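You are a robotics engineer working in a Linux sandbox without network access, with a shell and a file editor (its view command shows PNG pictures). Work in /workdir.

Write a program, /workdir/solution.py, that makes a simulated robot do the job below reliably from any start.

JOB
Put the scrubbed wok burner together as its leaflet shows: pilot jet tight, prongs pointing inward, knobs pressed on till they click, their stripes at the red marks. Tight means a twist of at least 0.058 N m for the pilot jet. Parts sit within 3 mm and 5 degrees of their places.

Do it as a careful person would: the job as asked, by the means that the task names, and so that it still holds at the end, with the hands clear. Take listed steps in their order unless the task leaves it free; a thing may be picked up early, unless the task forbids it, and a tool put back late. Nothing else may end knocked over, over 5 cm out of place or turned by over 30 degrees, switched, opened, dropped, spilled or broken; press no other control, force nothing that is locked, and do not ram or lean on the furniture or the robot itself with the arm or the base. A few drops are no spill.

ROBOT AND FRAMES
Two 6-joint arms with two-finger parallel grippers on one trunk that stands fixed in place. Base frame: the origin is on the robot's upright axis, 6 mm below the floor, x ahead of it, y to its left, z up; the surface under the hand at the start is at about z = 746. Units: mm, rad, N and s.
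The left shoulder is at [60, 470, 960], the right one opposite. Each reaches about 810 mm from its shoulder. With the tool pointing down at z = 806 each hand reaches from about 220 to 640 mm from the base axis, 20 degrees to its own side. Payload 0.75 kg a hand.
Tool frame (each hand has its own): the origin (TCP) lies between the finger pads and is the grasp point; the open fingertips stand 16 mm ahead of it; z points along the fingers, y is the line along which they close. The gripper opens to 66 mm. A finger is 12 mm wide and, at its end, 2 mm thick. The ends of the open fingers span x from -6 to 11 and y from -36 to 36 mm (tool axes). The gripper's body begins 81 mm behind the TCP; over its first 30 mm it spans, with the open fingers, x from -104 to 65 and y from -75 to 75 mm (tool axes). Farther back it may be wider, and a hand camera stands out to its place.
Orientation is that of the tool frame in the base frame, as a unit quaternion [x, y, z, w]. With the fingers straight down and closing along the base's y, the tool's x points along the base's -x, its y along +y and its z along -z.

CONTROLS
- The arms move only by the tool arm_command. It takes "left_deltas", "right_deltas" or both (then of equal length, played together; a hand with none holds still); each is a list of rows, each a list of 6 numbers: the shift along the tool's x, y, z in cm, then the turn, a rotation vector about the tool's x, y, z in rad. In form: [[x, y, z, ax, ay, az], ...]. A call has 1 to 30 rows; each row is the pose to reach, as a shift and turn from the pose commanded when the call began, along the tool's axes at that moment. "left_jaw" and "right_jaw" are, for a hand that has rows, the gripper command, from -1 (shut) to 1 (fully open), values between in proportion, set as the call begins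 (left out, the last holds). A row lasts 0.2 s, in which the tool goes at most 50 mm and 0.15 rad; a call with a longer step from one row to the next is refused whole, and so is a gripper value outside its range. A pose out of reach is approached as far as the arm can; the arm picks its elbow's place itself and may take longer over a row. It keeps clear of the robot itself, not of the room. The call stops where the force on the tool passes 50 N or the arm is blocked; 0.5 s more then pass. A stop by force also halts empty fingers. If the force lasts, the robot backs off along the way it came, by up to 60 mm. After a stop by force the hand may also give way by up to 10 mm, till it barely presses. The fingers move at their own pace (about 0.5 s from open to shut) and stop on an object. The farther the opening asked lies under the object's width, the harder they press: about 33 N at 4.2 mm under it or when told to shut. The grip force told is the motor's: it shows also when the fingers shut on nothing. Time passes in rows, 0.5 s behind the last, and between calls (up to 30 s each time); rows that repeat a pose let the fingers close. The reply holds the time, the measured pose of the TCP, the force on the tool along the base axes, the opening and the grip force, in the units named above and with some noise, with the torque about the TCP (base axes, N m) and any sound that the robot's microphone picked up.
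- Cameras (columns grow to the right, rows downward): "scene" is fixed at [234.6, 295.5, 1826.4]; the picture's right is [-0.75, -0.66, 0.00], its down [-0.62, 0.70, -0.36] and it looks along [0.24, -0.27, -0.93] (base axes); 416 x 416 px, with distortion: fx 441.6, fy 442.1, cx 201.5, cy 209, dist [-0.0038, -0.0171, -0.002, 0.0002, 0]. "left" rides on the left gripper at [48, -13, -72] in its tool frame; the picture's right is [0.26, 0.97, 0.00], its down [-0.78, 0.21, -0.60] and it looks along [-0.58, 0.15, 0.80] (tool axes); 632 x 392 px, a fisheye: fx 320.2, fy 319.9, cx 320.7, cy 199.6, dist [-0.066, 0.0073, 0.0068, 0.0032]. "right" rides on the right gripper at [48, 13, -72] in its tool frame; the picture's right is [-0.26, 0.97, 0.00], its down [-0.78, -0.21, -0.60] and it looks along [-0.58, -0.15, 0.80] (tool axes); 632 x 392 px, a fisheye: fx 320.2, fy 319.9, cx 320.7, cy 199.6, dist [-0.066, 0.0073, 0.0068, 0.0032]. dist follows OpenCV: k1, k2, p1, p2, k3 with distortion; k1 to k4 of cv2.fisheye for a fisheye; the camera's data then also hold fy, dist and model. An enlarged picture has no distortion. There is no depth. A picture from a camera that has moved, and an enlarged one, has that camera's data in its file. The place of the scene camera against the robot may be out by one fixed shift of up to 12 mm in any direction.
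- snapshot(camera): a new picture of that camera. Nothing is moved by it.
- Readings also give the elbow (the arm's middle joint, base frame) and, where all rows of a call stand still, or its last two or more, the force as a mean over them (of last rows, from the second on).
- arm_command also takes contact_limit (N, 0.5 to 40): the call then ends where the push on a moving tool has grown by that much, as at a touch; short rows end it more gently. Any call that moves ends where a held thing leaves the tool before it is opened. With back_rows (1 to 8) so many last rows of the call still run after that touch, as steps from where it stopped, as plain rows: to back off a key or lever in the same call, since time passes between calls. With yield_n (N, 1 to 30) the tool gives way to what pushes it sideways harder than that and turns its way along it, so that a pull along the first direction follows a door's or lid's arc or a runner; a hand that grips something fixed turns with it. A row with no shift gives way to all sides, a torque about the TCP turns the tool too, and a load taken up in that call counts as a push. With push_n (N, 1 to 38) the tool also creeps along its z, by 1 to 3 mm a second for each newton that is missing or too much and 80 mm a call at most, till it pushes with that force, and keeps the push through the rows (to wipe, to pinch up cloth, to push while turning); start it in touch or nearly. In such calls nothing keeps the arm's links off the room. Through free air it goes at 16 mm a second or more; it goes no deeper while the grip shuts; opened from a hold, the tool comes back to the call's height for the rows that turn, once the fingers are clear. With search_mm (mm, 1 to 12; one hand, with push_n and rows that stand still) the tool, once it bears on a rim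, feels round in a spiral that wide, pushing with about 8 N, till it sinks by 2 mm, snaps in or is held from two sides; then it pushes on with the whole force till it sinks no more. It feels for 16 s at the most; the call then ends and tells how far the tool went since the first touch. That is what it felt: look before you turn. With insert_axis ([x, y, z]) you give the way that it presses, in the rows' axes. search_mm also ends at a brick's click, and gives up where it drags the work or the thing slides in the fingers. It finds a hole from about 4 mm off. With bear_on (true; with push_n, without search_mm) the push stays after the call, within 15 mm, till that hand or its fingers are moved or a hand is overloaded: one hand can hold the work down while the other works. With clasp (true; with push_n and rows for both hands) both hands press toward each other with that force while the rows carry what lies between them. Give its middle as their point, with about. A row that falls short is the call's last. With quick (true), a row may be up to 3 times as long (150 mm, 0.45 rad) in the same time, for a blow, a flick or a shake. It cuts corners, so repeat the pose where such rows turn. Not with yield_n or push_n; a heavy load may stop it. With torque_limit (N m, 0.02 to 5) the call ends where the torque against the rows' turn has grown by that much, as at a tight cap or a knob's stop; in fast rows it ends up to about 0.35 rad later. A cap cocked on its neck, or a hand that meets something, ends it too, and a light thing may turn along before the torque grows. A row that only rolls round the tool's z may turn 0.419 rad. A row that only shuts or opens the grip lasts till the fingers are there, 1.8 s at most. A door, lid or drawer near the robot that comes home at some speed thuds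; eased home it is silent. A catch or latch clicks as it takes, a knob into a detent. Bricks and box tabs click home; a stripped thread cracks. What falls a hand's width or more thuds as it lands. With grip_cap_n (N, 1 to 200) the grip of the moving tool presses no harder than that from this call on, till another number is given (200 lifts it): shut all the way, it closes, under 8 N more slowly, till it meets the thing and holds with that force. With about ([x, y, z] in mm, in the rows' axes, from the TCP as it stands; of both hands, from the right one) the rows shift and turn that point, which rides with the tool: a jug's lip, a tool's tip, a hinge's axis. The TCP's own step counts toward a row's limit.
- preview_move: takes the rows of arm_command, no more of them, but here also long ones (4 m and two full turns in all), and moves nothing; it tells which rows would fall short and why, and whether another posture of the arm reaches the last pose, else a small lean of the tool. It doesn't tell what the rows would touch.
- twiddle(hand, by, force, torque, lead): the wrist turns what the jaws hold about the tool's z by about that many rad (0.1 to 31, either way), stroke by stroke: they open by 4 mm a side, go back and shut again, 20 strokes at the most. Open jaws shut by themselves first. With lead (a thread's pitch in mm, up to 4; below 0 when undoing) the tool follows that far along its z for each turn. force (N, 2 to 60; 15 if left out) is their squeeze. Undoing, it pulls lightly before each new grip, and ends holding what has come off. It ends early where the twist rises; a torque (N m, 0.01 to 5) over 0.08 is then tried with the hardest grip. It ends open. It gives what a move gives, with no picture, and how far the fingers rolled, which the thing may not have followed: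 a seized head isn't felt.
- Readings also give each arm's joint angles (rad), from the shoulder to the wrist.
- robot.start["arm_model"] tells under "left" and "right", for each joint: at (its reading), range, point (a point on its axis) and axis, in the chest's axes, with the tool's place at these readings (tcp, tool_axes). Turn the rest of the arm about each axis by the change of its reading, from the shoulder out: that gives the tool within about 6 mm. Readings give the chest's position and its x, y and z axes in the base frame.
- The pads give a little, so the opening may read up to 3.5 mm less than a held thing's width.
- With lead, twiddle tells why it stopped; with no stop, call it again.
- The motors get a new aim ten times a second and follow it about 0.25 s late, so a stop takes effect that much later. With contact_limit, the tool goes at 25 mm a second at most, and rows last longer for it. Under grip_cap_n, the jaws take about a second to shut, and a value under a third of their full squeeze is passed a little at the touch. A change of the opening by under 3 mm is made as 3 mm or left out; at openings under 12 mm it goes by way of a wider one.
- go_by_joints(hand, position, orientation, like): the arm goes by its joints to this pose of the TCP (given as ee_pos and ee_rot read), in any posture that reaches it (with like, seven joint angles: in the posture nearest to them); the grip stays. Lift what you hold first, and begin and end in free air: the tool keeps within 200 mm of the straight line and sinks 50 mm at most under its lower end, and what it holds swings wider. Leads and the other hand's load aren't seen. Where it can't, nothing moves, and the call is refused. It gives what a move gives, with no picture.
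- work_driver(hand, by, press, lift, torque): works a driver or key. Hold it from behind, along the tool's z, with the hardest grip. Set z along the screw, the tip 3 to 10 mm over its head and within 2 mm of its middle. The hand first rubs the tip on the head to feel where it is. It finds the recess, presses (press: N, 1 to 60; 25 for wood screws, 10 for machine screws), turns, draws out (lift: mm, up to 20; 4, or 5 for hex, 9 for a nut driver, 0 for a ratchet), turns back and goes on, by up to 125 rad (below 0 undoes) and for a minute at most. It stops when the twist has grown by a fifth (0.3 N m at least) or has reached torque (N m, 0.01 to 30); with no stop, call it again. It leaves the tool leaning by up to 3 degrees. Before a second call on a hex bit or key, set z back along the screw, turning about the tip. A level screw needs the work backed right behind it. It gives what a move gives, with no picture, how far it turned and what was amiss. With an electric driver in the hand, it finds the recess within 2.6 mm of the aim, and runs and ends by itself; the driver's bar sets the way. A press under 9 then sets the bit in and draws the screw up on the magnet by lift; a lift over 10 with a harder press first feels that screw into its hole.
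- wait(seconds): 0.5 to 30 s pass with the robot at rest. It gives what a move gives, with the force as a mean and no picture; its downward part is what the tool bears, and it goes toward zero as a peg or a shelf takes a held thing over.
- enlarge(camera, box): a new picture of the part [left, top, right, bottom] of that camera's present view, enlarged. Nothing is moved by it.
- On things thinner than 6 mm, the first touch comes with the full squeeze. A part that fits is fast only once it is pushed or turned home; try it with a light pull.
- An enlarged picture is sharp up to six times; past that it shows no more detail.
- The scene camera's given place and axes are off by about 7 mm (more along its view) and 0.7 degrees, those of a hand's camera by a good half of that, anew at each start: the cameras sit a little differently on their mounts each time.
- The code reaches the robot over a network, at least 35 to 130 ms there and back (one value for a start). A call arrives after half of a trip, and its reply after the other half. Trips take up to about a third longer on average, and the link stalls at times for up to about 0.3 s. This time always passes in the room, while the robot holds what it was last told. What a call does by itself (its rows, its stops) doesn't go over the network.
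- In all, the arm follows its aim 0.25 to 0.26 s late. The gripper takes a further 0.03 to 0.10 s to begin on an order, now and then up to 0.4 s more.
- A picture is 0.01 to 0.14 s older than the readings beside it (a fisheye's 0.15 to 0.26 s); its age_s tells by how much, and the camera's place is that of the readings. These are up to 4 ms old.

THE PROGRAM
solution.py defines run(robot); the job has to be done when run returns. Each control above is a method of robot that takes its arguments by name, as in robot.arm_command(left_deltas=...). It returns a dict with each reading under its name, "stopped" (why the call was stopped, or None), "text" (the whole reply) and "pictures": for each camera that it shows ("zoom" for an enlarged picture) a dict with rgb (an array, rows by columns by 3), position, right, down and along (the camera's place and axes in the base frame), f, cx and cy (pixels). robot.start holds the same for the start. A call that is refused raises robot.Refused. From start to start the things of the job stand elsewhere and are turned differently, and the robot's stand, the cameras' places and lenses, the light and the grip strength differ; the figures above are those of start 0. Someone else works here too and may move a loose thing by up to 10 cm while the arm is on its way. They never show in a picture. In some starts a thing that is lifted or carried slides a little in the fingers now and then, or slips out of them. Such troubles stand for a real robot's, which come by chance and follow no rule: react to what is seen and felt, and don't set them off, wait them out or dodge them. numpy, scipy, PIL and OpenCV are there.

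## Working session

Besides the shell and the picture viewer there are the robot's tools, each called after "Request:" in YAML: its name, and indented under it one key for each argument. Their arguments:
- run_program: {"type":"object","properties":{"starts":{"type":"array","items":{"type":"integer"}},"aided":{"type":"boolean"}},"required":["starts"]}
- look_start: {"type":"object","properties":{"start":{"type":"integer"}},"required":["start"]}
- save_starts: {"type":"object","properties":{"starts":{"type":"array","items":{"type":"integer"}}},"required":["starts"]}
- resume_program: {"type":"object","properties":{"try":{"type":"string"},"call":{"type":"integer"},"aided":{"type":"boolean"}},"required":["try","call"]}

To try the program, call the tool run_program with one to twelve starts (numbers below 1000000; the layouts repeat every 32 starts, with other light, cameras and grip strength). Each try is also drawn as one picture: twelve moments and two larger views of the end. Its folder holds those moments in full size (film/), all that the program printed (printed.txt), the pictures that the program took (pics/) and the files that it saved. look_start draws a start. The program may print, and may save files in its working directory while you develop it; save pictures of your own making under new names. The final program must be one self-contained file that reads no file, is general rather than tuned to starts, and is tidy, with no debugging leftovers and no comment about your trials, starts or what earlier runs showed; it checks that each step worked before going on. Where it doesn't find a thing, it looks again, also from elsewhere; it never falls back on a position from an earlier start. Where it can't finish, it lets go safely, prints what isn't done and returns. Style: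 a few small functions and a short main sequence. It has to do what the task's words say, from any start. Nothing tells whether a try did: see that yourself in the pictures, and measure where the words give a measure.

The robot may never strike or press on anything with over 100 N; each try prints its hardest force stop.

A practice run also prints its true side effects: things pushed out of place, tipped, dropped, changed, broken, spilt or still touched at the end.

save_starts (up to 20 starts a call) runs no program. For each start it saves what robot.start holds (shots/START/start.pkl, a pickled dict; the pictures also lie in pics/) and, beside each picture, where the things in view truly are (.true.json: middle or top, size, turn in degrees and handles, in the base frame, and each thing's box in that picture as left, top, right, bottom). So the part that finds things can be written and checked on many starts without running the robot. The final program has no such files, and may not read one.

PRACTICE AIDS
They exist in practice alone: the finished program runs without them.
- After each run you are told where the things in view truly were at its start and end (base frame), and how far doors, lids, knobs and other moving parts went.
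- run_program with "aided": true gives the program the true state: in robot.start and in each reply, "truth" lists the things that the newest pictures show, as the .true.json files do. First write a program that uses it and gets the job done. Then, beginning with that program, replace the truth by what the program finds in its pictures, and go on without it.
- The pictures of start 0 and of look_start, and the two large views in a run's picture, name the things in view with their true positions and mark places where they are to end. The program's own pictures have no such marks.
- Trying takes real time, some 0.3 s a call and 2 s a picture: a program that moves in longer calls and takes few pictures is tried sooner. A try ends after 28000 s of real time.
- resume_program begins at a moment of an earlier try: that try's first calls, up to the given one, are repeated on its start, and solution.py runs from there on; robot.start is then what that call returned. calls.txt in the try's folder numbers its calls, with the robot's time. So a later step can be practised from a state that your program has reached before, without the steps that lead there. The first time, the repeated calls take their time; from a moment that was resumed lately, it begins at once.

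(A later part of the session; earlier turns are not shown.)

Request:
run_program:
  starts: [249,61,27,287,256,257,258,259,260,261,262,263]
  aided: true

```text
start 249: the program ran to its end; ended at 1279 s after 886 calls; force stops 0; side effects: none; picture: runs/058_start249/film.png
truly, at the start (base frame, mm): inner burner middle [496.0, -176.0, 781.0], turned -122.0 degrees; flame crown middle [642.0, -199.0, 773.0], turned 170.0 degrees; burner ring middle [692.0, -336.0, 778.0], turned -8.0 degrees; flame ring middle [537.0, -324.0, 769.0], turned -117.0 degrees; wind guard middle [646.0, 252.0, 784.0], turned -94.0 degrees; wok prong middle [463.0, 350.0, 802.0], turned -94.0 degrees; wok prong middle [459.0, 299.0, 802.0], turned -94.0 degrees; wok prong middle [455.0, 247.0, 802.0], turned -94.0 degrees; wok prong middle [451.0, 195.0, 802.0], turned -94.0 degrees; pilot jet middle [343.0, -107.0, 757.0], turned -102.0 degrees; gas knob middle [323.0, -261.0, 764.0], turned 44.0 degrees; gas knob middle [397.0, -296.0, 776.0], turned -94.0 degrees; wok burner body middle [548.0, 8.0, 793.0], turned -94.0 degrees; burner board middle [555.0, 8.0, 762.0], turned -94.0 degrees
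truly, at the end (base frame, mm): inner burner middle [561.0, 11.0, 826.0], turned 170.0 degrees; flame crown middle [561.0, 12.0, 850.0], turned -104.0 degrees; burner ring middle [562.0, 9.0, 823.0], turned 41.0 degrees; flame ring middle [562.0, 10.0, 840.0], turned 179.0 degrees; wind guard middle [561.0, 10.0, 829.0], turned -82.0 degrees; wok prong middle [497.0, -43.0, 847.0], turned -52.0 degrees; wok prong middle [507.0, 75.0, 847.0], turned -141.0 degrees; wok prong middle [614.0, -53.0, 847.0], turned 40.0 degrees; wok prong middle [627.0, 63.0, 847.0], turned 129.0 degrees; pilot jet middle [497.0, 17.0, 830.0], turned 176.0 degrees; gas knob middle [426.0, -27.0, 826.0], turned -96.0 degrees; gas knob middle [436.0, 73.0, 826.0], turned -96.0 degrees; staff t-shirt middle [544.0, 542.0, 793.0], its own corners (two of the hem, then the upper outer ends) [[449.0, 541.0, 754.0], [556.0, 561.0, 751.0], [454.0, 420.0, 761.0], [479.0, 607.0, 751.0]], the middle of its top edge [652.0, 502.0, 754.0], 12% lying open
real 1926 s

start 61: the program ran to its end; ended at 1506 s after 1068 calls; force stops 0; side effects: none; picture: runs/058_start61/film.png
truly, at the start (base frame, mm): inner burner middle [533.0, -39.0, 763.0], turned -84.0 degrees; flame crown middle [608.0, -66.0, 755.0], turned -143.0 degrees; burner ring middle [746.0, -208.0, 758.0], turned 174.0 degrees; flame ring middle [588.0, -197.0, 751.0], turned -155.0 degrees; wind guard middle [561.0, 424.0, 766.0], turned -173.0 degrees; wok prong middle [407.0, 450.0, 784.0], turned -84.0 degrees; wok prong middle [412.0, 399.0, 784.0], turned -84.0 degrees; wok prong middle [418.0, 347.0, 784.0], turned -84.0 degrees; wok prong middle [424.0, 295.0, 784.0], turned -84.0 degrees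; pilot jet middle [342.0, 11.0, 739.0], turned -42.0 degrees; gas knob middle [394.0, -112.0, 746.0], turned 98.0 degrees; gas knob middle [371.0, -174.0, 746.0], turned -17.0 degrees; wok burner body middle [552.0, 129.0, 775.0], turned -84.0 degrees; burner board middle [560.0, 130.0, 744.0], turned -84.0 degrees
truly, at the end (base frame, mm): inner burner middle [571.0, 130.0, 808.0], turned 144.0 degrees; flame crown middle [470.0, -300.0, 743.0], turned 62.0 degrees; burner ring middle [568.0, 130.0, 805.0], turned 116.0 degrees; flame ring middle [567.0, 132.0, 822.0], turned 160.0 degrees; wind guard middle [570.0, 129.0, 811.0], turned 175.0 degrees; wok prong middle [504.0, 183.0, 829.0], turned -128.0 degrees; wok prong middle [518.0, 65.0, 829.0], turned -39.0 degrees; wok prong middle [636.0, 78.0, 829.0], turned 51.0 degrees; wok prong middle [622.0, 196.0, 829.0], turned 142.0 degrees; pilot jet middle [506.0, 124.0, 812.0], turned -76.0 degrees; gas knob middle [434.0, 166.0, 807.0], turned -84.0 degrees; gas knob middle [445.0, 67.0, 807.0], turned -83.0 degrees; staff t-shirt middle [451.0, 654.0, 775.0], its own corners (two of the hem, then the upper outer ends) [[358.0, 635.0, 736.0], [460.0, 674.0, 733.0], [385.0, 516.0, 743.0], [376.0, 706.0, 732.0]], the middle of its top edge [565.0, 633.0, 736.0], 12% lying open
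real 2114 s

start 27: the program ran to its end; ended at 1724 s after 1308 calls; force stops 0; side effects: none; picture: runs/058_start27/film.png
truly, at the start (base frame, mm): inner burner middle [583.0, -271.0, 764.0], turned -93.0 degrees; flame crown middle [724.0, -293.0, 756.0], turned 63.0 degrees; burner ring middle [772.0, -422.0, 761.0], turned 86.0 degrees; flame ring middle [597.0, -364.0, 752.0], turned -4.0 degrees; wind guard middle [682.0, 146.0, 767.0], turned 74.0 degrees; wok prong middle [538.0, 233.0, 785.0], turned -93.0 degrees; wok prong middle [535.0, 181.0, 785.0], turned -93.0 degrees; wok prong middle [532.0, 129.0, 785.0], turned -93.0 degrees; wok prong middle [530.0, 77.0, 785.0], turned -93.0 degrees; pilot jet middle [443.0, -301.0, 740.0], turned -68.0 degrees; gas knob middle [489.0, -377.0, 759.0], turned 69.0 degrees; gas knob middle [416.0, -392.0, 747.0], turned -101.0 degrees; wok burner body middle [630.0, -108.0, 776.0], turned -93.0 degrees; burner board middle [637.0, -108.0, 745.0], turned -93.0 degrees
truly, at the end (base frame, mm): inner burner middle [611.0, -114.0, 809.0], turned -177.0 degrees; flame crown middle [611.0, -113.0, 833.0], turned 78.0 degrees; burner ring middle [611.0, -115.0, 806.0], turned 105.0 degrees; flame ring middle [611.0, -115.0, 823.0], turned -40.0 degrees; wind guard middle [612.0, -114.0, 812.0], turned 4.0 degrees; wok prong middle [558.0, -50.0, 830.0], turned -139.0 degrees; wok prong middle [547.0, -167.0, 830.0], turned -50.0 degrees; wok prong middle [665.0, -178.0, 830.0], turned 40.0 degrees; wok prong middle [676.0, -61.0, 830.0], turned 130.0 degrees; pilot jet middle [547.0, -109.0, 812.0], turned -177.0 degrees; gas knob middle [485.0, -53.0, 808.0], turned -95.0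 degrees; gas knob middle [476.0, -153.0, 808.0], turned -96.0 degrees
real 2481 s

start 287: the program ran to its end; ended at 1452 s after 1057 calls; force stops 0; side effects: none; picture: runs/058_start287/film.png
truly, at the start (base frame, mm): inner burner middle [518.0, -234.0, 762.0], turned -143.0 degrees; flame crown middle [731.0, -220.0, 753.0], turned -158.0 degrees; burner ring middle [730.0, -415.0, 758.0], turned 94.0 degrees; flame ring middle [590.0, -338.0, 750.0], turned 4.0 degrees; wind guard middle [629.0, 162.0, 765.0], turned 79.0 degrees; wok prong middle [465.0, 253.0, 783.0], turned -87.0 degrees; wok prong middle [467.0, 201.0, 783.0], turned -87.0 degrees; wok prong middle [470.0, 149.0, 783.0], turned -87.0 degrees; wok prong middle [472.0, 98.0, 783.0], turned -87.0 degrees; pilot jet middle [452.0, -237.0, 749.0], turned -14.0 degrees; gas knob middle [390.0, -308.0, 745.0], turned -171.0 degrees; gas knob middle [401.0, -367.0, 745.0], turned 121.0 degrees; wok burner body middle [591.0, -76.0, 773.0], turned -87.0 degrees; burner board middle [599.0, -75.0, 743.0], turned -87.0 degrees
truly, at the end (base frame, mm): inner burner middle [583.0, -72.0, 807.0], turned 122.0 degrees; flame crown middle [583.0, -71.0, 830.0], turned -112.0 degrees; burner ring middle [583.0, -72.0, 803.0], turned 106.0 degrees; flame ring middle [583.0, -72.0, 821.0], turned 131.0 degrees; wind guard middle [583.0, -72.0, 810.0], turned -20.0 degrees; wok prong middle [644.0, -129.0, 828.0], turned 48.0 degrees; wok prong middle [639.0, -10.0, 828.0], turned 138.0 degrees; wok prong middle [526.0, -134.0, 828.0], turned -42.0 degrees; wok prong middle [521.0, -15.0, 828.0], turned -132.0 degrees; pilot jet middle [518.0, -75.0, 810.0], turned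 129.0 degrees; gas knob middle [454.0, -128.0, 806.0], turned -87.0 degrees; gas knob middle [449.0, -28.0, 806.0], turned -88.0 degrees; staff t-shirt middle [521.0, 454.0, 774.0], its own corners (two of the hem, then the upper outer ends) [[427.0, 440.0, 734.0], [531.0, 473.0, 732.0], [447.0, 321.0, 742.0], [449.0, 510.0, 731.0]], the middle of its top edge [633.0, 427.0, 735.0], 12% lying open
real 2068 s

start 256: the program ran to its end; ended at 1500 s after 1055 calls; force stops 0; side effects: none; picture: runs/058_start256/film.png
truly, at the start (base frame, mm): inner burner middle [555.0, -95.0, 778.0], turned -130.0 degrees; flame crown middle [686.0, -102.0, 769.0], turned 67.0 degrees; burner ring middle [756.0, -280.0, 774.0], turned 89.0 degrees; flame ring middle [587.0, -191.0, 766.0], turned -84.0 degrees; wind guard middle [638.0, 335.0, 781.0], turned -84.0 degrees; wok prong middle [440.0, 399.0, 799.0], turned -84.0 degrees; wok prong middle [446.0, 348.0, 799.0], turned -84.0 degrees; wok prong middle [451.0, 296.0, 799.0], turned -84.0 degrees; wok prong middle [457.0, 244.0, 799.0], turned -84.0 degrees; pilot jet middle [398.0, -81.0, 753.0], turned -167.0 degrees; gas knob middle [414.0, -138.0, 761.0], turned -106.0 degrees; gas knob middle [469.0, -302.0, 773.0], turned 139.0 degrees; wok burner body middle [586.0, 78.0, 789.0], turned -84.0 degrees; burner board middle [593.0, 79.0, 759.0], turned -84.0 degrees
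truly, at the end (base frame, mm): inner burner middle [578.0, 96.0, 823.0], turned 25.0 degrees; flame crown middle [578.0, 95.0, 846.0], turned -21.0 degrees; burner ring middle [577.0, 97.0, 819.0], turned 5.0 degrees; flame ring middle [578.0, 98.0, 837.0], turned 136.0 degrees; wind guard middle [576.0, 99.0, 826.0], turned -127.0 degrees; wok prong middle [527.0, 30.0, 844.0], turned -38.0 degrees; wok prong middle [511.0, 148.0, 844.0], turned -126.0 degrees; wok prong middle [644.0, 46.0, 844.0], turned 52.0 degrees; wok prong middle [629.0, 164.0, 844.0], turned 142.0 degrees; pilot jet middle [514.0, 89.0, 826.0], turned 180.0 degrees; gas knob middle [441.0, 130.0, 822.0], turned -83.0 degrees; gas knob middle [454.0, 31.0, 822.0], turned -83.0 degrees; staff t-shirt middle [485.0, 603.0, 789.0], its own corners (two of the hem, then the upper outer ends) [[392.0, 584.0, 750.0], [493.0, 623.0, 747.0], [419.0, 465.0, 757.0], [409.0, 655.0, 747.0]], the middle of its top edge [598.0, 582.0, 750.0], 12% lying open
real 2020 s

start 257: the program ran to its end; ended at 1334 s after 881 calls; force stops 0; side effects: none; picture: runs/058_start257/film.png
truly, at the start (base frame, mm): inner burner middle [506.0, -155.0, 777.0], turned -92.0 degrees; flame crown middle [651.0, -164.0, 769.0], turned 26.0 degrees; burner ring middle [656.0, -299.0, 774.0], turned 84.0 degrees; flame ring middle [512.0, -280.0, 765.0], turned -92.0 degrees; wind guard middle [586.0, 264.0, 780.0], turned 170.0 degrees; wok prong middle [448.0, 347.0, 798.0], turned -92.0 degrees; wok prong middle [446.0, 295.0, 798.0], turned -92.0 degrees; wok prong middle [445.0, 243.0, 798.0], turned -92.0 degrees; wok prong middle [443.0, 191.0, 798.0], turned -92.0 degrees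; pilot jet middle [396.0, -173.0, 765.0], turned 48.0 degrees; gas knob middle [405.0, -238.0, 772.0], turned -106.0 degrees; gas knob middle [342.0, -279.0, 760.0], turned 120.0 degrees; wok burner body middle [548.0, 9.0, 789.0], turned -92.0 degrees; burner board middle [555.0, 9.0, 758.0], turned -92.0 degrees
truly, at the end (base frame, mm): inner burner middle [565.0, 10.0, 822.0], turned 170.0 degrees; flame crown middle [565.0, 10.0, 846.0], turned 33.0 degrees; burner ring middle [566.0, 8.0, 819.0], turned 164.0 degrees; flame ring middle [565.0, 8.0, 836.0], turned 164.0 degrees; wind guard middle [566.0, 9.0, 825.0], turned -159.0 degrees; wok prong middle [505.0, -49.0, 843.0], turned -48.0 degrees; wok prong middle [507.0, 70.0, 843.0], turned -136.0 degrees; wok prong middle [622.0, -52.0, 843.0], turned 44.0 degrees; wok prong middle [626.0, 65.0, 843.0], turned 133.0 degrees; pilot jet middle [501.0, 10.0, 825.0], turned 115.0 degrees; gas knob middle [433.0, -38.0, 821.0], turned -92.0 degrees; gas knob middle [436.0, 62.0, 821.0], turned -93.0 degrees; staff t-shirt middle [520.0, 543.0, 789.0], its own corners (two of the hem, then the upper outer ends) [[425.0, 536.0, 750.0], [531.0, 561.0, 747.0], [436.0, 416.0, 757.0], [452.0, 604.0, 746.0]], the middle of its top edge [630.0, 507.0, 750.0], 12% lying open
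real 1983 s

start 258: the program ran to its end; ended at 1316 s after 897 calls; force stops 0; side effects: none; picture: runs/058_start258/film.png
truly, at the start (base frame, mm): inner burner middle [483.0, -188.0, 778.0], turned 49.0 degrees; flame crown middle [682.0, -189.0, 769.0], turned 8.0 degrees; burner ring middle [657.0, -374.0, 774.0], turned 164.0 degrees; flame ring middle [514.0, -317.0, 766.0], turned 84.0 degrees; wind guard middle [648.0, 225.0, 781.0], turned -94.0 degrees; wok prong middle [464.0, 322.0, 799.0], turned -94.0 degrees; wok prong middle [461.0, 270.0, 799.0], turned -94.0 degrees; wok prong middle [458.0, 218.0, 799.0], turned -94.0 degrees; wok prong middle [455.0, 166.0, 799.0], turned -94.0 degrees; pilot jet middle [419.0, -140.0, 765.0], turned 95.0 degrees; gas knob middle [321.0, -194.0, 761.0], turned 111.0 degrees; gas knob middle [361.0, -383.0, 768.0], turned -37.0 degrees; wok burner body middle [553.0, -19.0, 789.0], turned -94.0 degrees; burner board middle [560.0, -20.0, 759.0], turned -94.0 degrees
truly, at the end (base frame, mm): inner burner middle [567.0, -23.0, 823.0], turned -77.0 degrees; flame crown middle [567.0, -22.0, 846.0], turned -9.0 degrees; burner ring middle [568.0, -22.0, 819.0], turned -107.0 degrees; flame ring middle [568.0, -22.0, 837.0], turned -7.0 degrees; wind guard middle [569.0, -23.0, 826.0], turned -92.0 degrees; wok prong middle [505.0, -79.0, 844.0], turned -48.0 degrees; wok prong middle [512.0, 39.0, 844.0], turned -138.0 degrees; wok prong middle [630.0, 33.0, 844.0], turned 132.0 degrees; wok prong middle [623.0, -85.0, 844.0], turned 42.0 degrees; pilot jet middle [503.0, -19.0, 826.0], turned -178.0 degrees; gas knob middle [439.0, 35.0, 822.0], turned -93.0 degrees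; gas knob middle [433.0, -65.0, 822.0], turned -93.0 degrees; folded staff t-shirt middle [393.0, 783.0, 775.0], turned -92.0 degrees; folded staff t-shirt middle [387.0, 778.0, 756.0], turned -95.0 degrees; staff t-shirt middle [543.0, 515.0, 789.0], its own corners (two of the hem, then the upper outer ends) [[448.0, 512.0, 750.0], [555.0, 533.0, 747.0], [455.0, 391.0, 758.0], [477.0, 579.0, 747.0]], the middle of its top edge [652.0, 476.0, 751.0], 12% lying open
real 1900 s

start 259: the program ran to its end; ended at 1310 s after 873 calls; force stops 0; side effects: none; picture: runs/058_start259/film.png
truly, at the start (base frame, mm): inner burner middle [458.0, -170.0, 773.0], turned -100.0 degrees; flame crown middle [606.0, -209.0, 765.0], turned -38.0 degrees; burner ring middle [688.0, -350.0, 770.0], turned 179.0 degrees; flame ring middle [566.0, -312.0, 761.0], turned -95.0 degrees; wind guard middle [648.0, 219.0, 776.0], turned -96.0 degrees; wok prong middle [468.0, 322.0, 794.0], turned -96.0 degrees; wok prong middle [463.0, 270.0, 794.0], turned -96.0 degrees; wok prong middle [458.0, 219.0, 794.0], turned -96.0 degrees; wok prong middle [452.0, 167.0, 794.0], turned -96.0 degrees; pilot jet middle [341.0, -162.0, 748.0], turned -20.0 degrees; gas knob middle [312.0, -195.0, 756.0], turned -95.0 degrees; gas knob middle [306.0, -269.0, 755.0], turned 148.0 degrees; wok burner body middle [544.0, -22.0, 785.0], turned -96.0 degrees; burner board middle [552.0, -23.0, 754.0], turned -96.0 degrees
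truly, at the end (base frame, mm): inner burner middle [538.0, -42.0, 818.0], turned -129.0 degrees; flame crown middle [538.0, -41.0, 842.0], turned -95.0 degrees; burner ring middle [539.0, -44.0, 815.0], turned -125.0 degrees; flame ring middle [540.0, -43.0, 832.0], turned 38.0 degrees; wind guard middle [537.0, -43.0, 821.0], turned -94.0 degrees; wok prong middle [481.0, 19.0, 839.0], turned -137.0 degrees; wok prong middle [600.0, 13.0, 839.0], turned 133.0 degrees; wok prong middle [478.0, -100.0, 839.0], turned -47.0 degrees; wok prong middle [596.0, -104.0, 839.0], turned 43.0 degrees; pilot jet middle [475.0, -40.0, 821.0], turned 43.0 degrees; gas knob middle [410.0, 12.0, 817.0], turned -93.0 degrees; gas knob middle [406.0, -88.0, 817.0], turned -92.0 degrees; staff t-shirt middle [553.0, 512.0, 785.0], its own corners (two of the hem, then the upper outer ends) [[458.0, 513.0, 746.0], [566.0, 530.0, 743.0], [460.0, 391.0, 753.0], [490.0, 579.0, 742.0]], the middle of its top edge [660.0, 469.0, 746.0], 12% lying open
real 1861 s

start 260: the program ran to its end; ended at 1408 s after 977 calls; force stops 0; side effects: none; picture: runs/058_start260/film.png
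truly, at the start (base frame, mm): inner burner middle [494.0, -130.0, 765.0], turned -92.0 degrees; flame crown middle [605.0, -128.0, 756.0], turned 160.0 degrees; burner ring middle [714.0, -322.0, 758.0], turned -139.0 degrees; flame ring middle [500.0, -255.0, 753.0], turned -92.0 degrees; wind guard middle [563.0, 264.0, 768.0], turned 92.0 degrees; wok prong middle [438.0, 372.0, 786.0], turned -92.0 degrees; wok prong middle [436.0, 320.0, 786.0], turned -92.0 degrees; wok prong middle [434.0, 268.0, 786.0], turned -92.0 degrees; wok prong middle [433.0, 216.0, 786.0], turned -92.0 degrees; pilot jet middle [349.0, -160.0, 740.0], turned 85.0 degrees; gas knob middle [402.0, -197.0, 760.0], turned -92.0 degrees; gas knob middle [353.0, -261.0, 755.0], turned -103.0 degrees; wok burner body middle [537.0, 34.0, 776.0], turned -92.0 degrees; burner board middle [544.0, 33.0, 746.0], turned -92.0 degrees
truly, at the end (base frame, mm): inner burner middle [548.0, 39.0, 810.0], turned -143.0 degrees; flame crown middle [548.0, 40.0, 833.0], turned -12.0 degrees; burner ring middle [547.0, 38.0, 806.0], turned -41.0 degrees; flame ring middle [548.0, 37.0, 824.0], turned -164.0 degrees; wind guard middle [548.0, 38.0, 813.0], turned 80.0 degrees; wok prong middle [603.0, -25.0, 831.0], turned 41.0 degrees; wok prong middle [493.0, 102.0, 831.0], turned -139.0 degrees; wok prong middle [485.0, -16.0, 831.0], turned -50.0 degrees; wok prong middle [612.0, 93.0, 831.0], turned 131.0 degrees; pilot jet middle [484.0, 43.0, 813.0], turned -145.0 degrees; gas knob middle [421.0, 98.0, 809.0], turned -96.0 degrees; gas knob middle [413.0, -2.0, 809.0], turned -95.0 degrees; staff t-shirt middle [510.0, 567.0, 776.0], its own corners (two of the hem, then the upper outer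 ends) [[416.0, 561.0, 737.0], [522.0, 586.0, 734.0], [426.0, 441.0, 744.0], [443.0, 629.0, 734.0]], the middle of its top edge [620.0, 531.0, 737.0], 12% lying open
real 2050 s

start 261: the program ran to its end; ended at 1219 s after 831 calls; force stops 0; side effects: none; picture: runs/058_start261/film.png
truly, at the start (base frame, mm): inner burner middle [461.0, -169.0, 765.0], turned 94.0 degrees; flame crown middle [620.0, -133.0, 757.0], turned 2.0 degrees; burner ring middle [692.0, -296.0, 762.0], turned 34.0 degrees; flame ring middle [506.0, -262.0, 753.0], turned -88.0 degrees; wind guard middle [566.0, 290.0, 768.0], turned -45.0 degrees; wok prong middle [407.0, 360.0, 786.0], turned -88.0 degrees; wok prong middle [408.0, 308.0, 786.0], turned -88.0 degrees; wok prong middle [410.0, 257.0, 786.0], turned -88.0 degrees; wok prong middle [411.0, 205.0, 786.0], turned -88.0 degrees; pilot jet middle [313.0, -37.0, 741.0], turned 169.0 degrees; gas knob middle [316.0, -232.0, 748.0], turned 66.0 degrees; gas knob middle [380.0, -271.0, 760.0], turned -71.0 degrees; wok burner body middle [526.0, 29.0, 777.0], turned -88.0 degrees; burner board middle [533.0, 29.0, 746.0], turned -88.0 degrees
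truly, at the end (base frame, mm): inner burner middle [543.0, 30.0, 810.0], turned 27.0 degrees; flame crown middle [543.0, 31.0, 834.0], turned -31.0 degrees; burner ring middle [544.0, 29.0, 807.0], turned 80.0 degrees; flame ring middle [543.0, 29.0, 824.0], turned 172.0 degrees; wind guard middle [545.0, 30.0, 813.0], turned 2.0 degrees; wok prong middle [482.0, 86.0, 831.0], turned -134.0 degrees; wok prong middle [486.0, -32.0, 831.0], turned -45.0 degrees; wok prong middle [604.0, -28.0, 831.0], turned 46.0 degrees; wok prong middle [601.0, 90.0, 831.0], turned 136.0 degrees; pilot jet middle [479.0, 28.0, 813.0], turned 173.0 degrees; gas knob middle [411.0, 76.0, 809.0], turned -89.0 degrees; gas knob middle [413.0, -24.0, 809.0], turned -89.0 degrees; staff t-shirt middle [468.0, 560.0, 777.0], its own corners (two of the hem, then the upper outer ends) [[374.0, 548.0, 738.0], [478.0, 579.0, 735.0], [391.0, 428.0, 745.0], [397.0, 618.0, 734.0]], the middle of its top edge [580.0, 530.0, 738.0], 12% lying open; folded staff t-shirt middle [289.0, 807.0, 743.0], turned -90.0 degrees
real 1797 s

start 262: the program ran to its end; ended at 1736 s after 1234 calls; force stops 0; side effects: none; picture: runs/058_start262/film.png
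truly, at the start (base frame, mm): inner burner middle [556.0, -119.0, 778.0], turned -96.0 degrees; flame crown middle [682.0, -117.0, 770.0], turned -179.0 degrees; burner ring middle [685.0, -229.0, 775.0], turned -176.0 degrees; flame ring middle [554.0, -245.0, 766.0], turned -96.0 degrees; wind guard middle [673.0, 307.0, 781.0], turned 14.0 degrees; wok prong middle [533.0, 385.0, 799.0], turned -96.0 degrees; wok prong middle [528.0, 334.0, 799.0], turned -96.0 degrees; wok prong middle [523.0, 282.0, 799.0], turned -96.0 degrees; wok prong middle [517.0, 230.0, 799.0], turned -96.0 degrees; pilot jet middle [508.0, -141.0, 766.0], turned -158.0 degrees; gas knob middle [363.0, -172.0, 761.0], turned -169.0 degrees; gas knob middle [405.0, -240.0, 768.0], turned 141.0 degrees; wok burner body middle [609.0, 41.0, 790.0], turned -96.0 degrees; burner board middle [617.0, 40.0, 759.0], turned -96.0 degrees
truly, at the end (base frame, mm): inner burner middle [598.0, 46.0, 823.0], turned 66.0 degrees; flame crown middle [598.0, 45.0, 847.0], turned 121.0 degrees; burner ring middle [598.0, 48.0, 820.0], turned -8.0 degrees; flame ring middle [596.0, 49.0, 837.0], turned 81.0 degrees; wind guard middle [598.0, 46.0, 826.0], turned -18.0 degrees; wok prong middle [544.0, 111.0, 844.0], turned -140.0 degrees; wok prong middle [663.0, 100.0, 844.0], turned 130.0 degrees; wok prong middle [533.0, -7.0, 844.0], turned -51.0 degrees; wok prong middle [652.0, -17.0, 844.0], turned 39.0 degrees; pilot jet middle [534.0, 53.0, 826.0], turned 152.0 degrees; gas knob middle [472.0, 108.0, 822.0], turned -97.0 degrees; gas knob middle [463.0, 9.0, 822.0], turned -96.0 degrees; folded staff t-shirt middle [477.0, 849.0, 776.0], turned -94.0 degrees; folded staff t-shirt middle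 [471.0, 843.0, 756.0], turned -97.0 degrees
real 2430 s

start 263: the program ran to its end; ended at 1598 s after 1097 calls; force stops 0; side effects: none; picture: runs/058_start263/film.png
truly, at the start (base frame, mm): inner burner middle [505.0, -157.0, 772.0], turned -102.0 degrees; flame crown middle [605.0, -143.0, 763.0], turned 130.0 degrees; burner ring middle [742.0, -242.0, 768.0], turned -165.0 degrees; flame ring middle [559.0, -254.0, 760.0], turned -85.0 degrees; wind guard middle [617.0, 294.0, 775.0], turned -85.0 degrees; wok prong middle [420.0, 361.0, 793.0], turned -85.0 degrees; wok prong middle [425.0, 309.0, 793.0], turned -85.0 degrees; wok prong middle [430.0, 258.0, 793.0], turned -85.0 degrees; wok prong middle [435.0, 206.0, 793.0], turned -85.0 degrees; pilot jet middle [392.0, -134.0, 747.0], turned 171.0 degrees; gas knob middle [429.0, -212.0, 767.0], turned -2.0 degrees; gas knob middle [403.0, -293.0, 755.0], turned -38.0 degrees; wok burner body middle [560.0, 38.0, 783.0], turned -85.0 degrees; burner board middle [568.0, 38.0, 753.0], turned -85.0 degrees
truly, at the end (base frame, mm): inner burner middle [555.0, 58.0, 817.0], turned -34.0 degrees; flame crown middle [555.0, 57.0, 840.0], turned -31.0 degrees; burner ring middle [555.0, 60.0, 813.0], turned 104.0 degrees; flame ring middle [555.0, 60.0, 831.0], turned -64.0 degrees; wind guard middle [554.0, 59.0, 820.0], turned -124.0 degrees; wok prong middle [502.0, -7.0, 838.0], turned -39.0 degrees; wok prong middle [490.0, 111.0, 838.0], turned -129.0 degrees; wok prong middle [621.0, 7.0, 838.0], turned 51.0 degrees; wok prong middle [608.0, 124.0, 838.0], turned 142.0 degrees; pilot jet middle [491.0, 52.0, 820.0], turned 117.0 degrees; gas knob middle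 [419.0, 95.0, 816.0], turned -84.0 degrees; gas knob middle [430.0, -4.0, 816.0], turned -83.0 degrees; staff t-shirt middle [469.0, 564.0, 783.0], its own corners (two of the hem, then the upper outer ends) [[375.0, 547.0, 744.0], [477.0, 584.0, 741.0], [400.0, 428.0, 751.0], [394.0, 617.0, 741.0]], the middle of its top edge [582.0, 542.0, 745.0], 12% lying open
real 2192 s
```

```bash
cd /workdir && python3 dev/br.py 058 && ls runs/058_start61 | head -80
```

```text
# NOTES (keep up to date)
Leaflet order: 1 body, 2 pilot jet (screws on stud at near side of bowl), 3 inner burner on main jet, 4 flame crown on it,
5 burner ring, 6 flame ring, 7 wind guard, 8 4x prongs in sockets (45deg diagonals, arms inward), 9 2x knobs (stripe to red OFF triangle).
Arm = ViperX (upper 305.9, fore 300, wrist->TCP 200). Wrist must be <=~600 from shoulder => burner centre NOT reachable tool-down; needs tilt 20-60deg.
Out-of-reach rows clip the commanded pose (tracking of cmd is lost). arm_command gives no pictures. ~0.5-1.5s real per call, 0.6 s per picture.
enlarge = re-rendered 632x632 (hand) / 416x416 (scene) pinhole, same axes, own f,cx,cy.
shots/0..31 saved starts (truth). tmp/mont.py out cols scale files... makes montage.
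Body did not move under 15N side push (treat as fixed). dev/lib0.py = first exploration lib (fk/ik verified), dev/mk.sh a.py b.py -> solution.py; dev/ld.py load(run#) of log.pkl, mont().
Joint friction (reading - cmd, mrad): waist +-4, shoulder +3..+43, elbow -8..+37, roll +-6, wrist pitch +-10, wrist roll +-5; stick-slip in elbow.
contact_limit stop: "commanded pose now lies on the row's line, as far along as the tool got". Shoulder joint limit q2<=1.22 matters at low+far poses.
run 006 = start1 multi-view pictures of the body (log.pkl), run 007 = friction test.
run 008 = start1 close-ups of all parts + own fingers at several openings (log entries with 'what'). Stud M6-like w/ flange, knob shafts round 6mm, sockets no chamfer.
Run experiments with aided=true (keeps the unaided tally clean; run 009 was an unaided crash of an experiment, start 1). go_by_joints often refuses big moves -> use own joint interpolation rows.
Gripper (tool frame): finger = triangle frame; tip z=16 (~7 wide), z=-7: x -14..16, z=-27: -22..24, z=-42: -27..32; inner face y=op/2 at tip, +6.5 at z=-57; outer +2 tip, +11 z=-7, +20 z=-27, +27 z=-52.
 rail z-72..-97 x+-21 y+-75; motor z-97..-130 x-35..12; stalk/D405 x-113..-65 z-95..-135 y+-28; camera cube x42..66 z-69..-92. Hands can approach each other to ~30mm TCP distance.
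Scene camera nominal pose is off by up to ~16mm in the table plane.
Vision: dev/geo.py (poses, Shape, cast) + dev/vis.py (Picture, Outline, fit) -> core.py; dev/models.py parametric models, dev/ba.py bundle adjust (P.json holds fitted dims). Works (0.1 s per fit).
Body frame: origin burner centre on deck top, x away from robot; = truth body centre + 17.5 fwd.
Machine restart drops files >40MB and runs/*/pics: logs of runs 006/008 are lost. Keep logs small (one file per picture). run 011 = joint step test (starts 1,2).
27: |J@56 drag drag R65u !of_reach@114 R85d> R55u+ T14 |I@289 R30u+ |C@342 R35u+ |R@392 drag R40u# drag R25u+ |F@489 R25u+ |G@531 L30u> R15u+ |P@615 L40d>-+ R25d=>+ R50d+ |P@790 L40d>+ R25d=>+ R30d=+ |P@967 L40d>+ R25d=>+ R10u=+ |P@1140 L40d+ |K@1193 R15u+* |K@1245 R5u+* |C@1288 |F@1291 |P@1292 |P@1295 |P@1298 |P@1301 end@1304
61: |J@56 R55u--+ T7 |I@194 R20u> L15u+ |C@279 R25u> L15u+ |R@349 R45u#> drag R25u> !!stopped_in_row_9_right_hand_th !was_stopped@405? R10u>? L10u+ |F@489 R10u> L10u+ |G@561 L10u--+ |P@627 L20d=+ |P@686 L35d+ |P@737 L15d=+ |P@790 L0d+ |K@850 R10u> L10u+* |K@935 R10u> L10u+* |C@1018? L20u |F@1047 |P@1052 |P@1055 |P@1058 |P@1061 end@1064
249: |J@56 R65u+ T15 |I@199 R40u+ |C@243 R40u+ |R@280 R25u+ |F@322 R35u !!stopped_in_row_4_right_hand_th !was_stopped@351 R35u+ |G@387 L25u+ |P@438 L45u=+ |P@498 L10d>+ R45d=+ |P@603 L35d=+ |P@661 L10d+ |K@724 R10u> L10u+* |K@812 R15u+* |C@855 |F@860 |P@861 |P@866 |P@871 |P@879 end@882
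256: |J@61 drag L60u+ T15 |I@232 R15u> L20u+ |C@326 R45d> L20u+ |R@424 R40u#> drag R20u> L15u+ |F@554 R10u> L20u+ |G@632 L10u+ |P@680 L25d=+ |P@737 L40d+ |P@798 L25d=+ |P@850 L0d+ |K@911 R10u> L10u+* |K@992 R30u+* |C@1037 |F@1042 |P@1043 |P@1046 |P@1047 |P@1050 end@1051
257: |J@55 R70u--+ T16 |I@233 R35u+ |C@280 R35u+ |R@316 R25u+ |F@362 R30u+ |G@396 L25u+ |P@439 L45u=+ |P@499 L10d>+ R45u=+ |P@606 L35d=+ |P@669 L10d+ |K@726 R10u> L10u+* |K@812 R5u+* |C@855 |F@860 |P@861 |P@866 |P@871 |P@874 end@877
258: |J@55 R90u#> R60u+ T16 |I@234 R30u+ |C@288 R30u+ |R@335 R25u+ |F@376 R20u+ |G@409 L30u+ |P@451 L45u=+ |P@502 L15d>+ R35d=+ |P@615 L40d=+ |P@675 L15d+ |K@736 R25u+* |K@782 R55u>? R10u-+* |C@875 |F@878 |P@879 |P@882 |P@887 |P@890 end@893
259: |J@55 R65u-+ T15 |I@210 R20u+ |C@256 R25u+ |R@313 R20u+ |F@352 R20u+ |G@386 L30u+ |P@437 L45u=+ |P@490 L15d>+ R25d=+ |P@594 L45u=-+ |P@665 L15d+ |K@726 R15d-+* |K@777 R80u=> R10u*+ |C@855 |F@858 |P@859 |P@862 |P@865 |P@866 end@869
260: |J@70 R90d> R55u---+ T15 |I@290 R40u+ |C@332 R20u> L25u+ |R@407 R40u# drag R25u+ |F@473 R35u+ |G@507 L10u+ |P@550 L30d=+ |P@613 L45u+ |P@684 L25d=+ |P@740 L5d+ |K@795 R10u> L10u+* |K@876 R35u> R10u+* |C@955 |F@960 |P@961 |P@964 |P@965 |P@970 end@973
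261: |J@55 L60u+ T15 |I@200 R35u+ |C@247 R35u+ |R@290 R25u+ |F@331 R30u+ |G@368 L15u !!stopped_in_row_5_left_hand_the !was_stopped@389? L15u !!stopped_in_row_10_left_hand_th !was_stopped@412??? L15u+ |P@461 L30d=+ |P@517 L50d+ |P@568 L30d=+ |P@626 L5d+ |K@684 R10u> L10u+* |K@763 R5d+* |C@807 |F@812 |P@813 |P@816 |P@821 |P@824 end@827
262: |J@58 drag drag R65u-+ T15 |I@254 R10u> L35u !longer_there@300?29 !be_found@358?30 !be_found@417?10 L35u+ |C@504 R40u> L35u+ |R@578 R25u> L25u+ |F@667 R10u> L30u+ |G@743 L20u+ |P@784 L45u=+ |P@843 L10d>+ L55d+ R55d= |P@991 L30d=+ |P@1048 L10d+ |K@1105 L40u+* |K@1153 R30u-+* |C@1212 |F@1217 |P@1218 |P@1221 |P@1224 |P@1227 end@1230
263: |J@56 drag R95u> R55u+ T17 |I@263 R10u> L25u+ |C@345 R20u> L25u+ |R@424 R45u# drag R25u> L20u+ |F@525 R10u> L20u+ |G@601 L10u+ |P@642 L25d=+ |P@695 L45d+ R55u= |P@791 L25d=-+ |P@866 L0d+ |K@925 R10u> L10u+* |K@1026 R15u+* |C@1071 |F@1076 |P@1077 |P@1082 |P@1087 |P@1090 end@1093
287: |J@58 drag drag R85d> R50u+ T16 |I@275 R25u !!stopped_in_row_6_right_hand_th !was_stopped@294? R25u+ |C@347 R40u+ |R@382 R25u+ |F@425 R25u+ |G@463 L25u> R15u+ |P@541 L25d>+ R25d=>+ R45u+ |P@710 L25d>+ R35d=+ |P@829 L55u=+ |P@887 L30d+ |K@947 R10u+* |K@995 R10u+* |C@1037 |F@1040 |P@1041 |P@1044 |P@1047 |P@1050 end@1053
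calls.txt
film
film.png
k0056.pkl
k0194.pkl
k0279.pkl
k0349.pkl
k0405.pkl
k0489.pkl
k0561.pkl
k0627.pkl
k0686.pkl
k0737.pkl
k0790.pkl
k0850.pkl
k0935.pkl
k1018.pkl
k1047.pkl
k1052.pkl
k1055.pkl
k1058.pkl
k1061.pkl
k1064.pkl
log.txt
o0014.jpg
o0015.jpg
o0016.jpg
o0017.jpg
o0018.jpg
o0019.jpg
o0020.jpg
o0021.jpg
o0059.jpg
o0064.jpg
o0078.jpg
o0081.jpg
o0083.jpg
o0096.jpg
o0098.jpg
o0108.jpg
o0110.jpg
o0113.jpg
o0129.jpg
o0130.jpg
o0134.jpg
o0199.jpg
o0202.jpg
o0215.jpg
o0219.jpg
o0230.jpg
o0233.jpg
o0238.jpg
o0248.jpg
o0251.jpg
o0253.jpg
o0267.jpg
o0270.jpg
o0274.jpg
o0279.jpg
o0282.jpg
o0285.jpg
o0296.jpg
o0299.jpg
o0311.jpg
o0314.jpg
o0319.jpg
o0330.jpg
o0333.jpg
o0335.jpg
o0345.jpg
o0349.jpg
o0352.jpg
o0355.jpg
o0371.jpg
o0374.jpg
o0377.jpg
o0413.jpg
o0416.jpg
o0431.jpg
o0436.jpg
```

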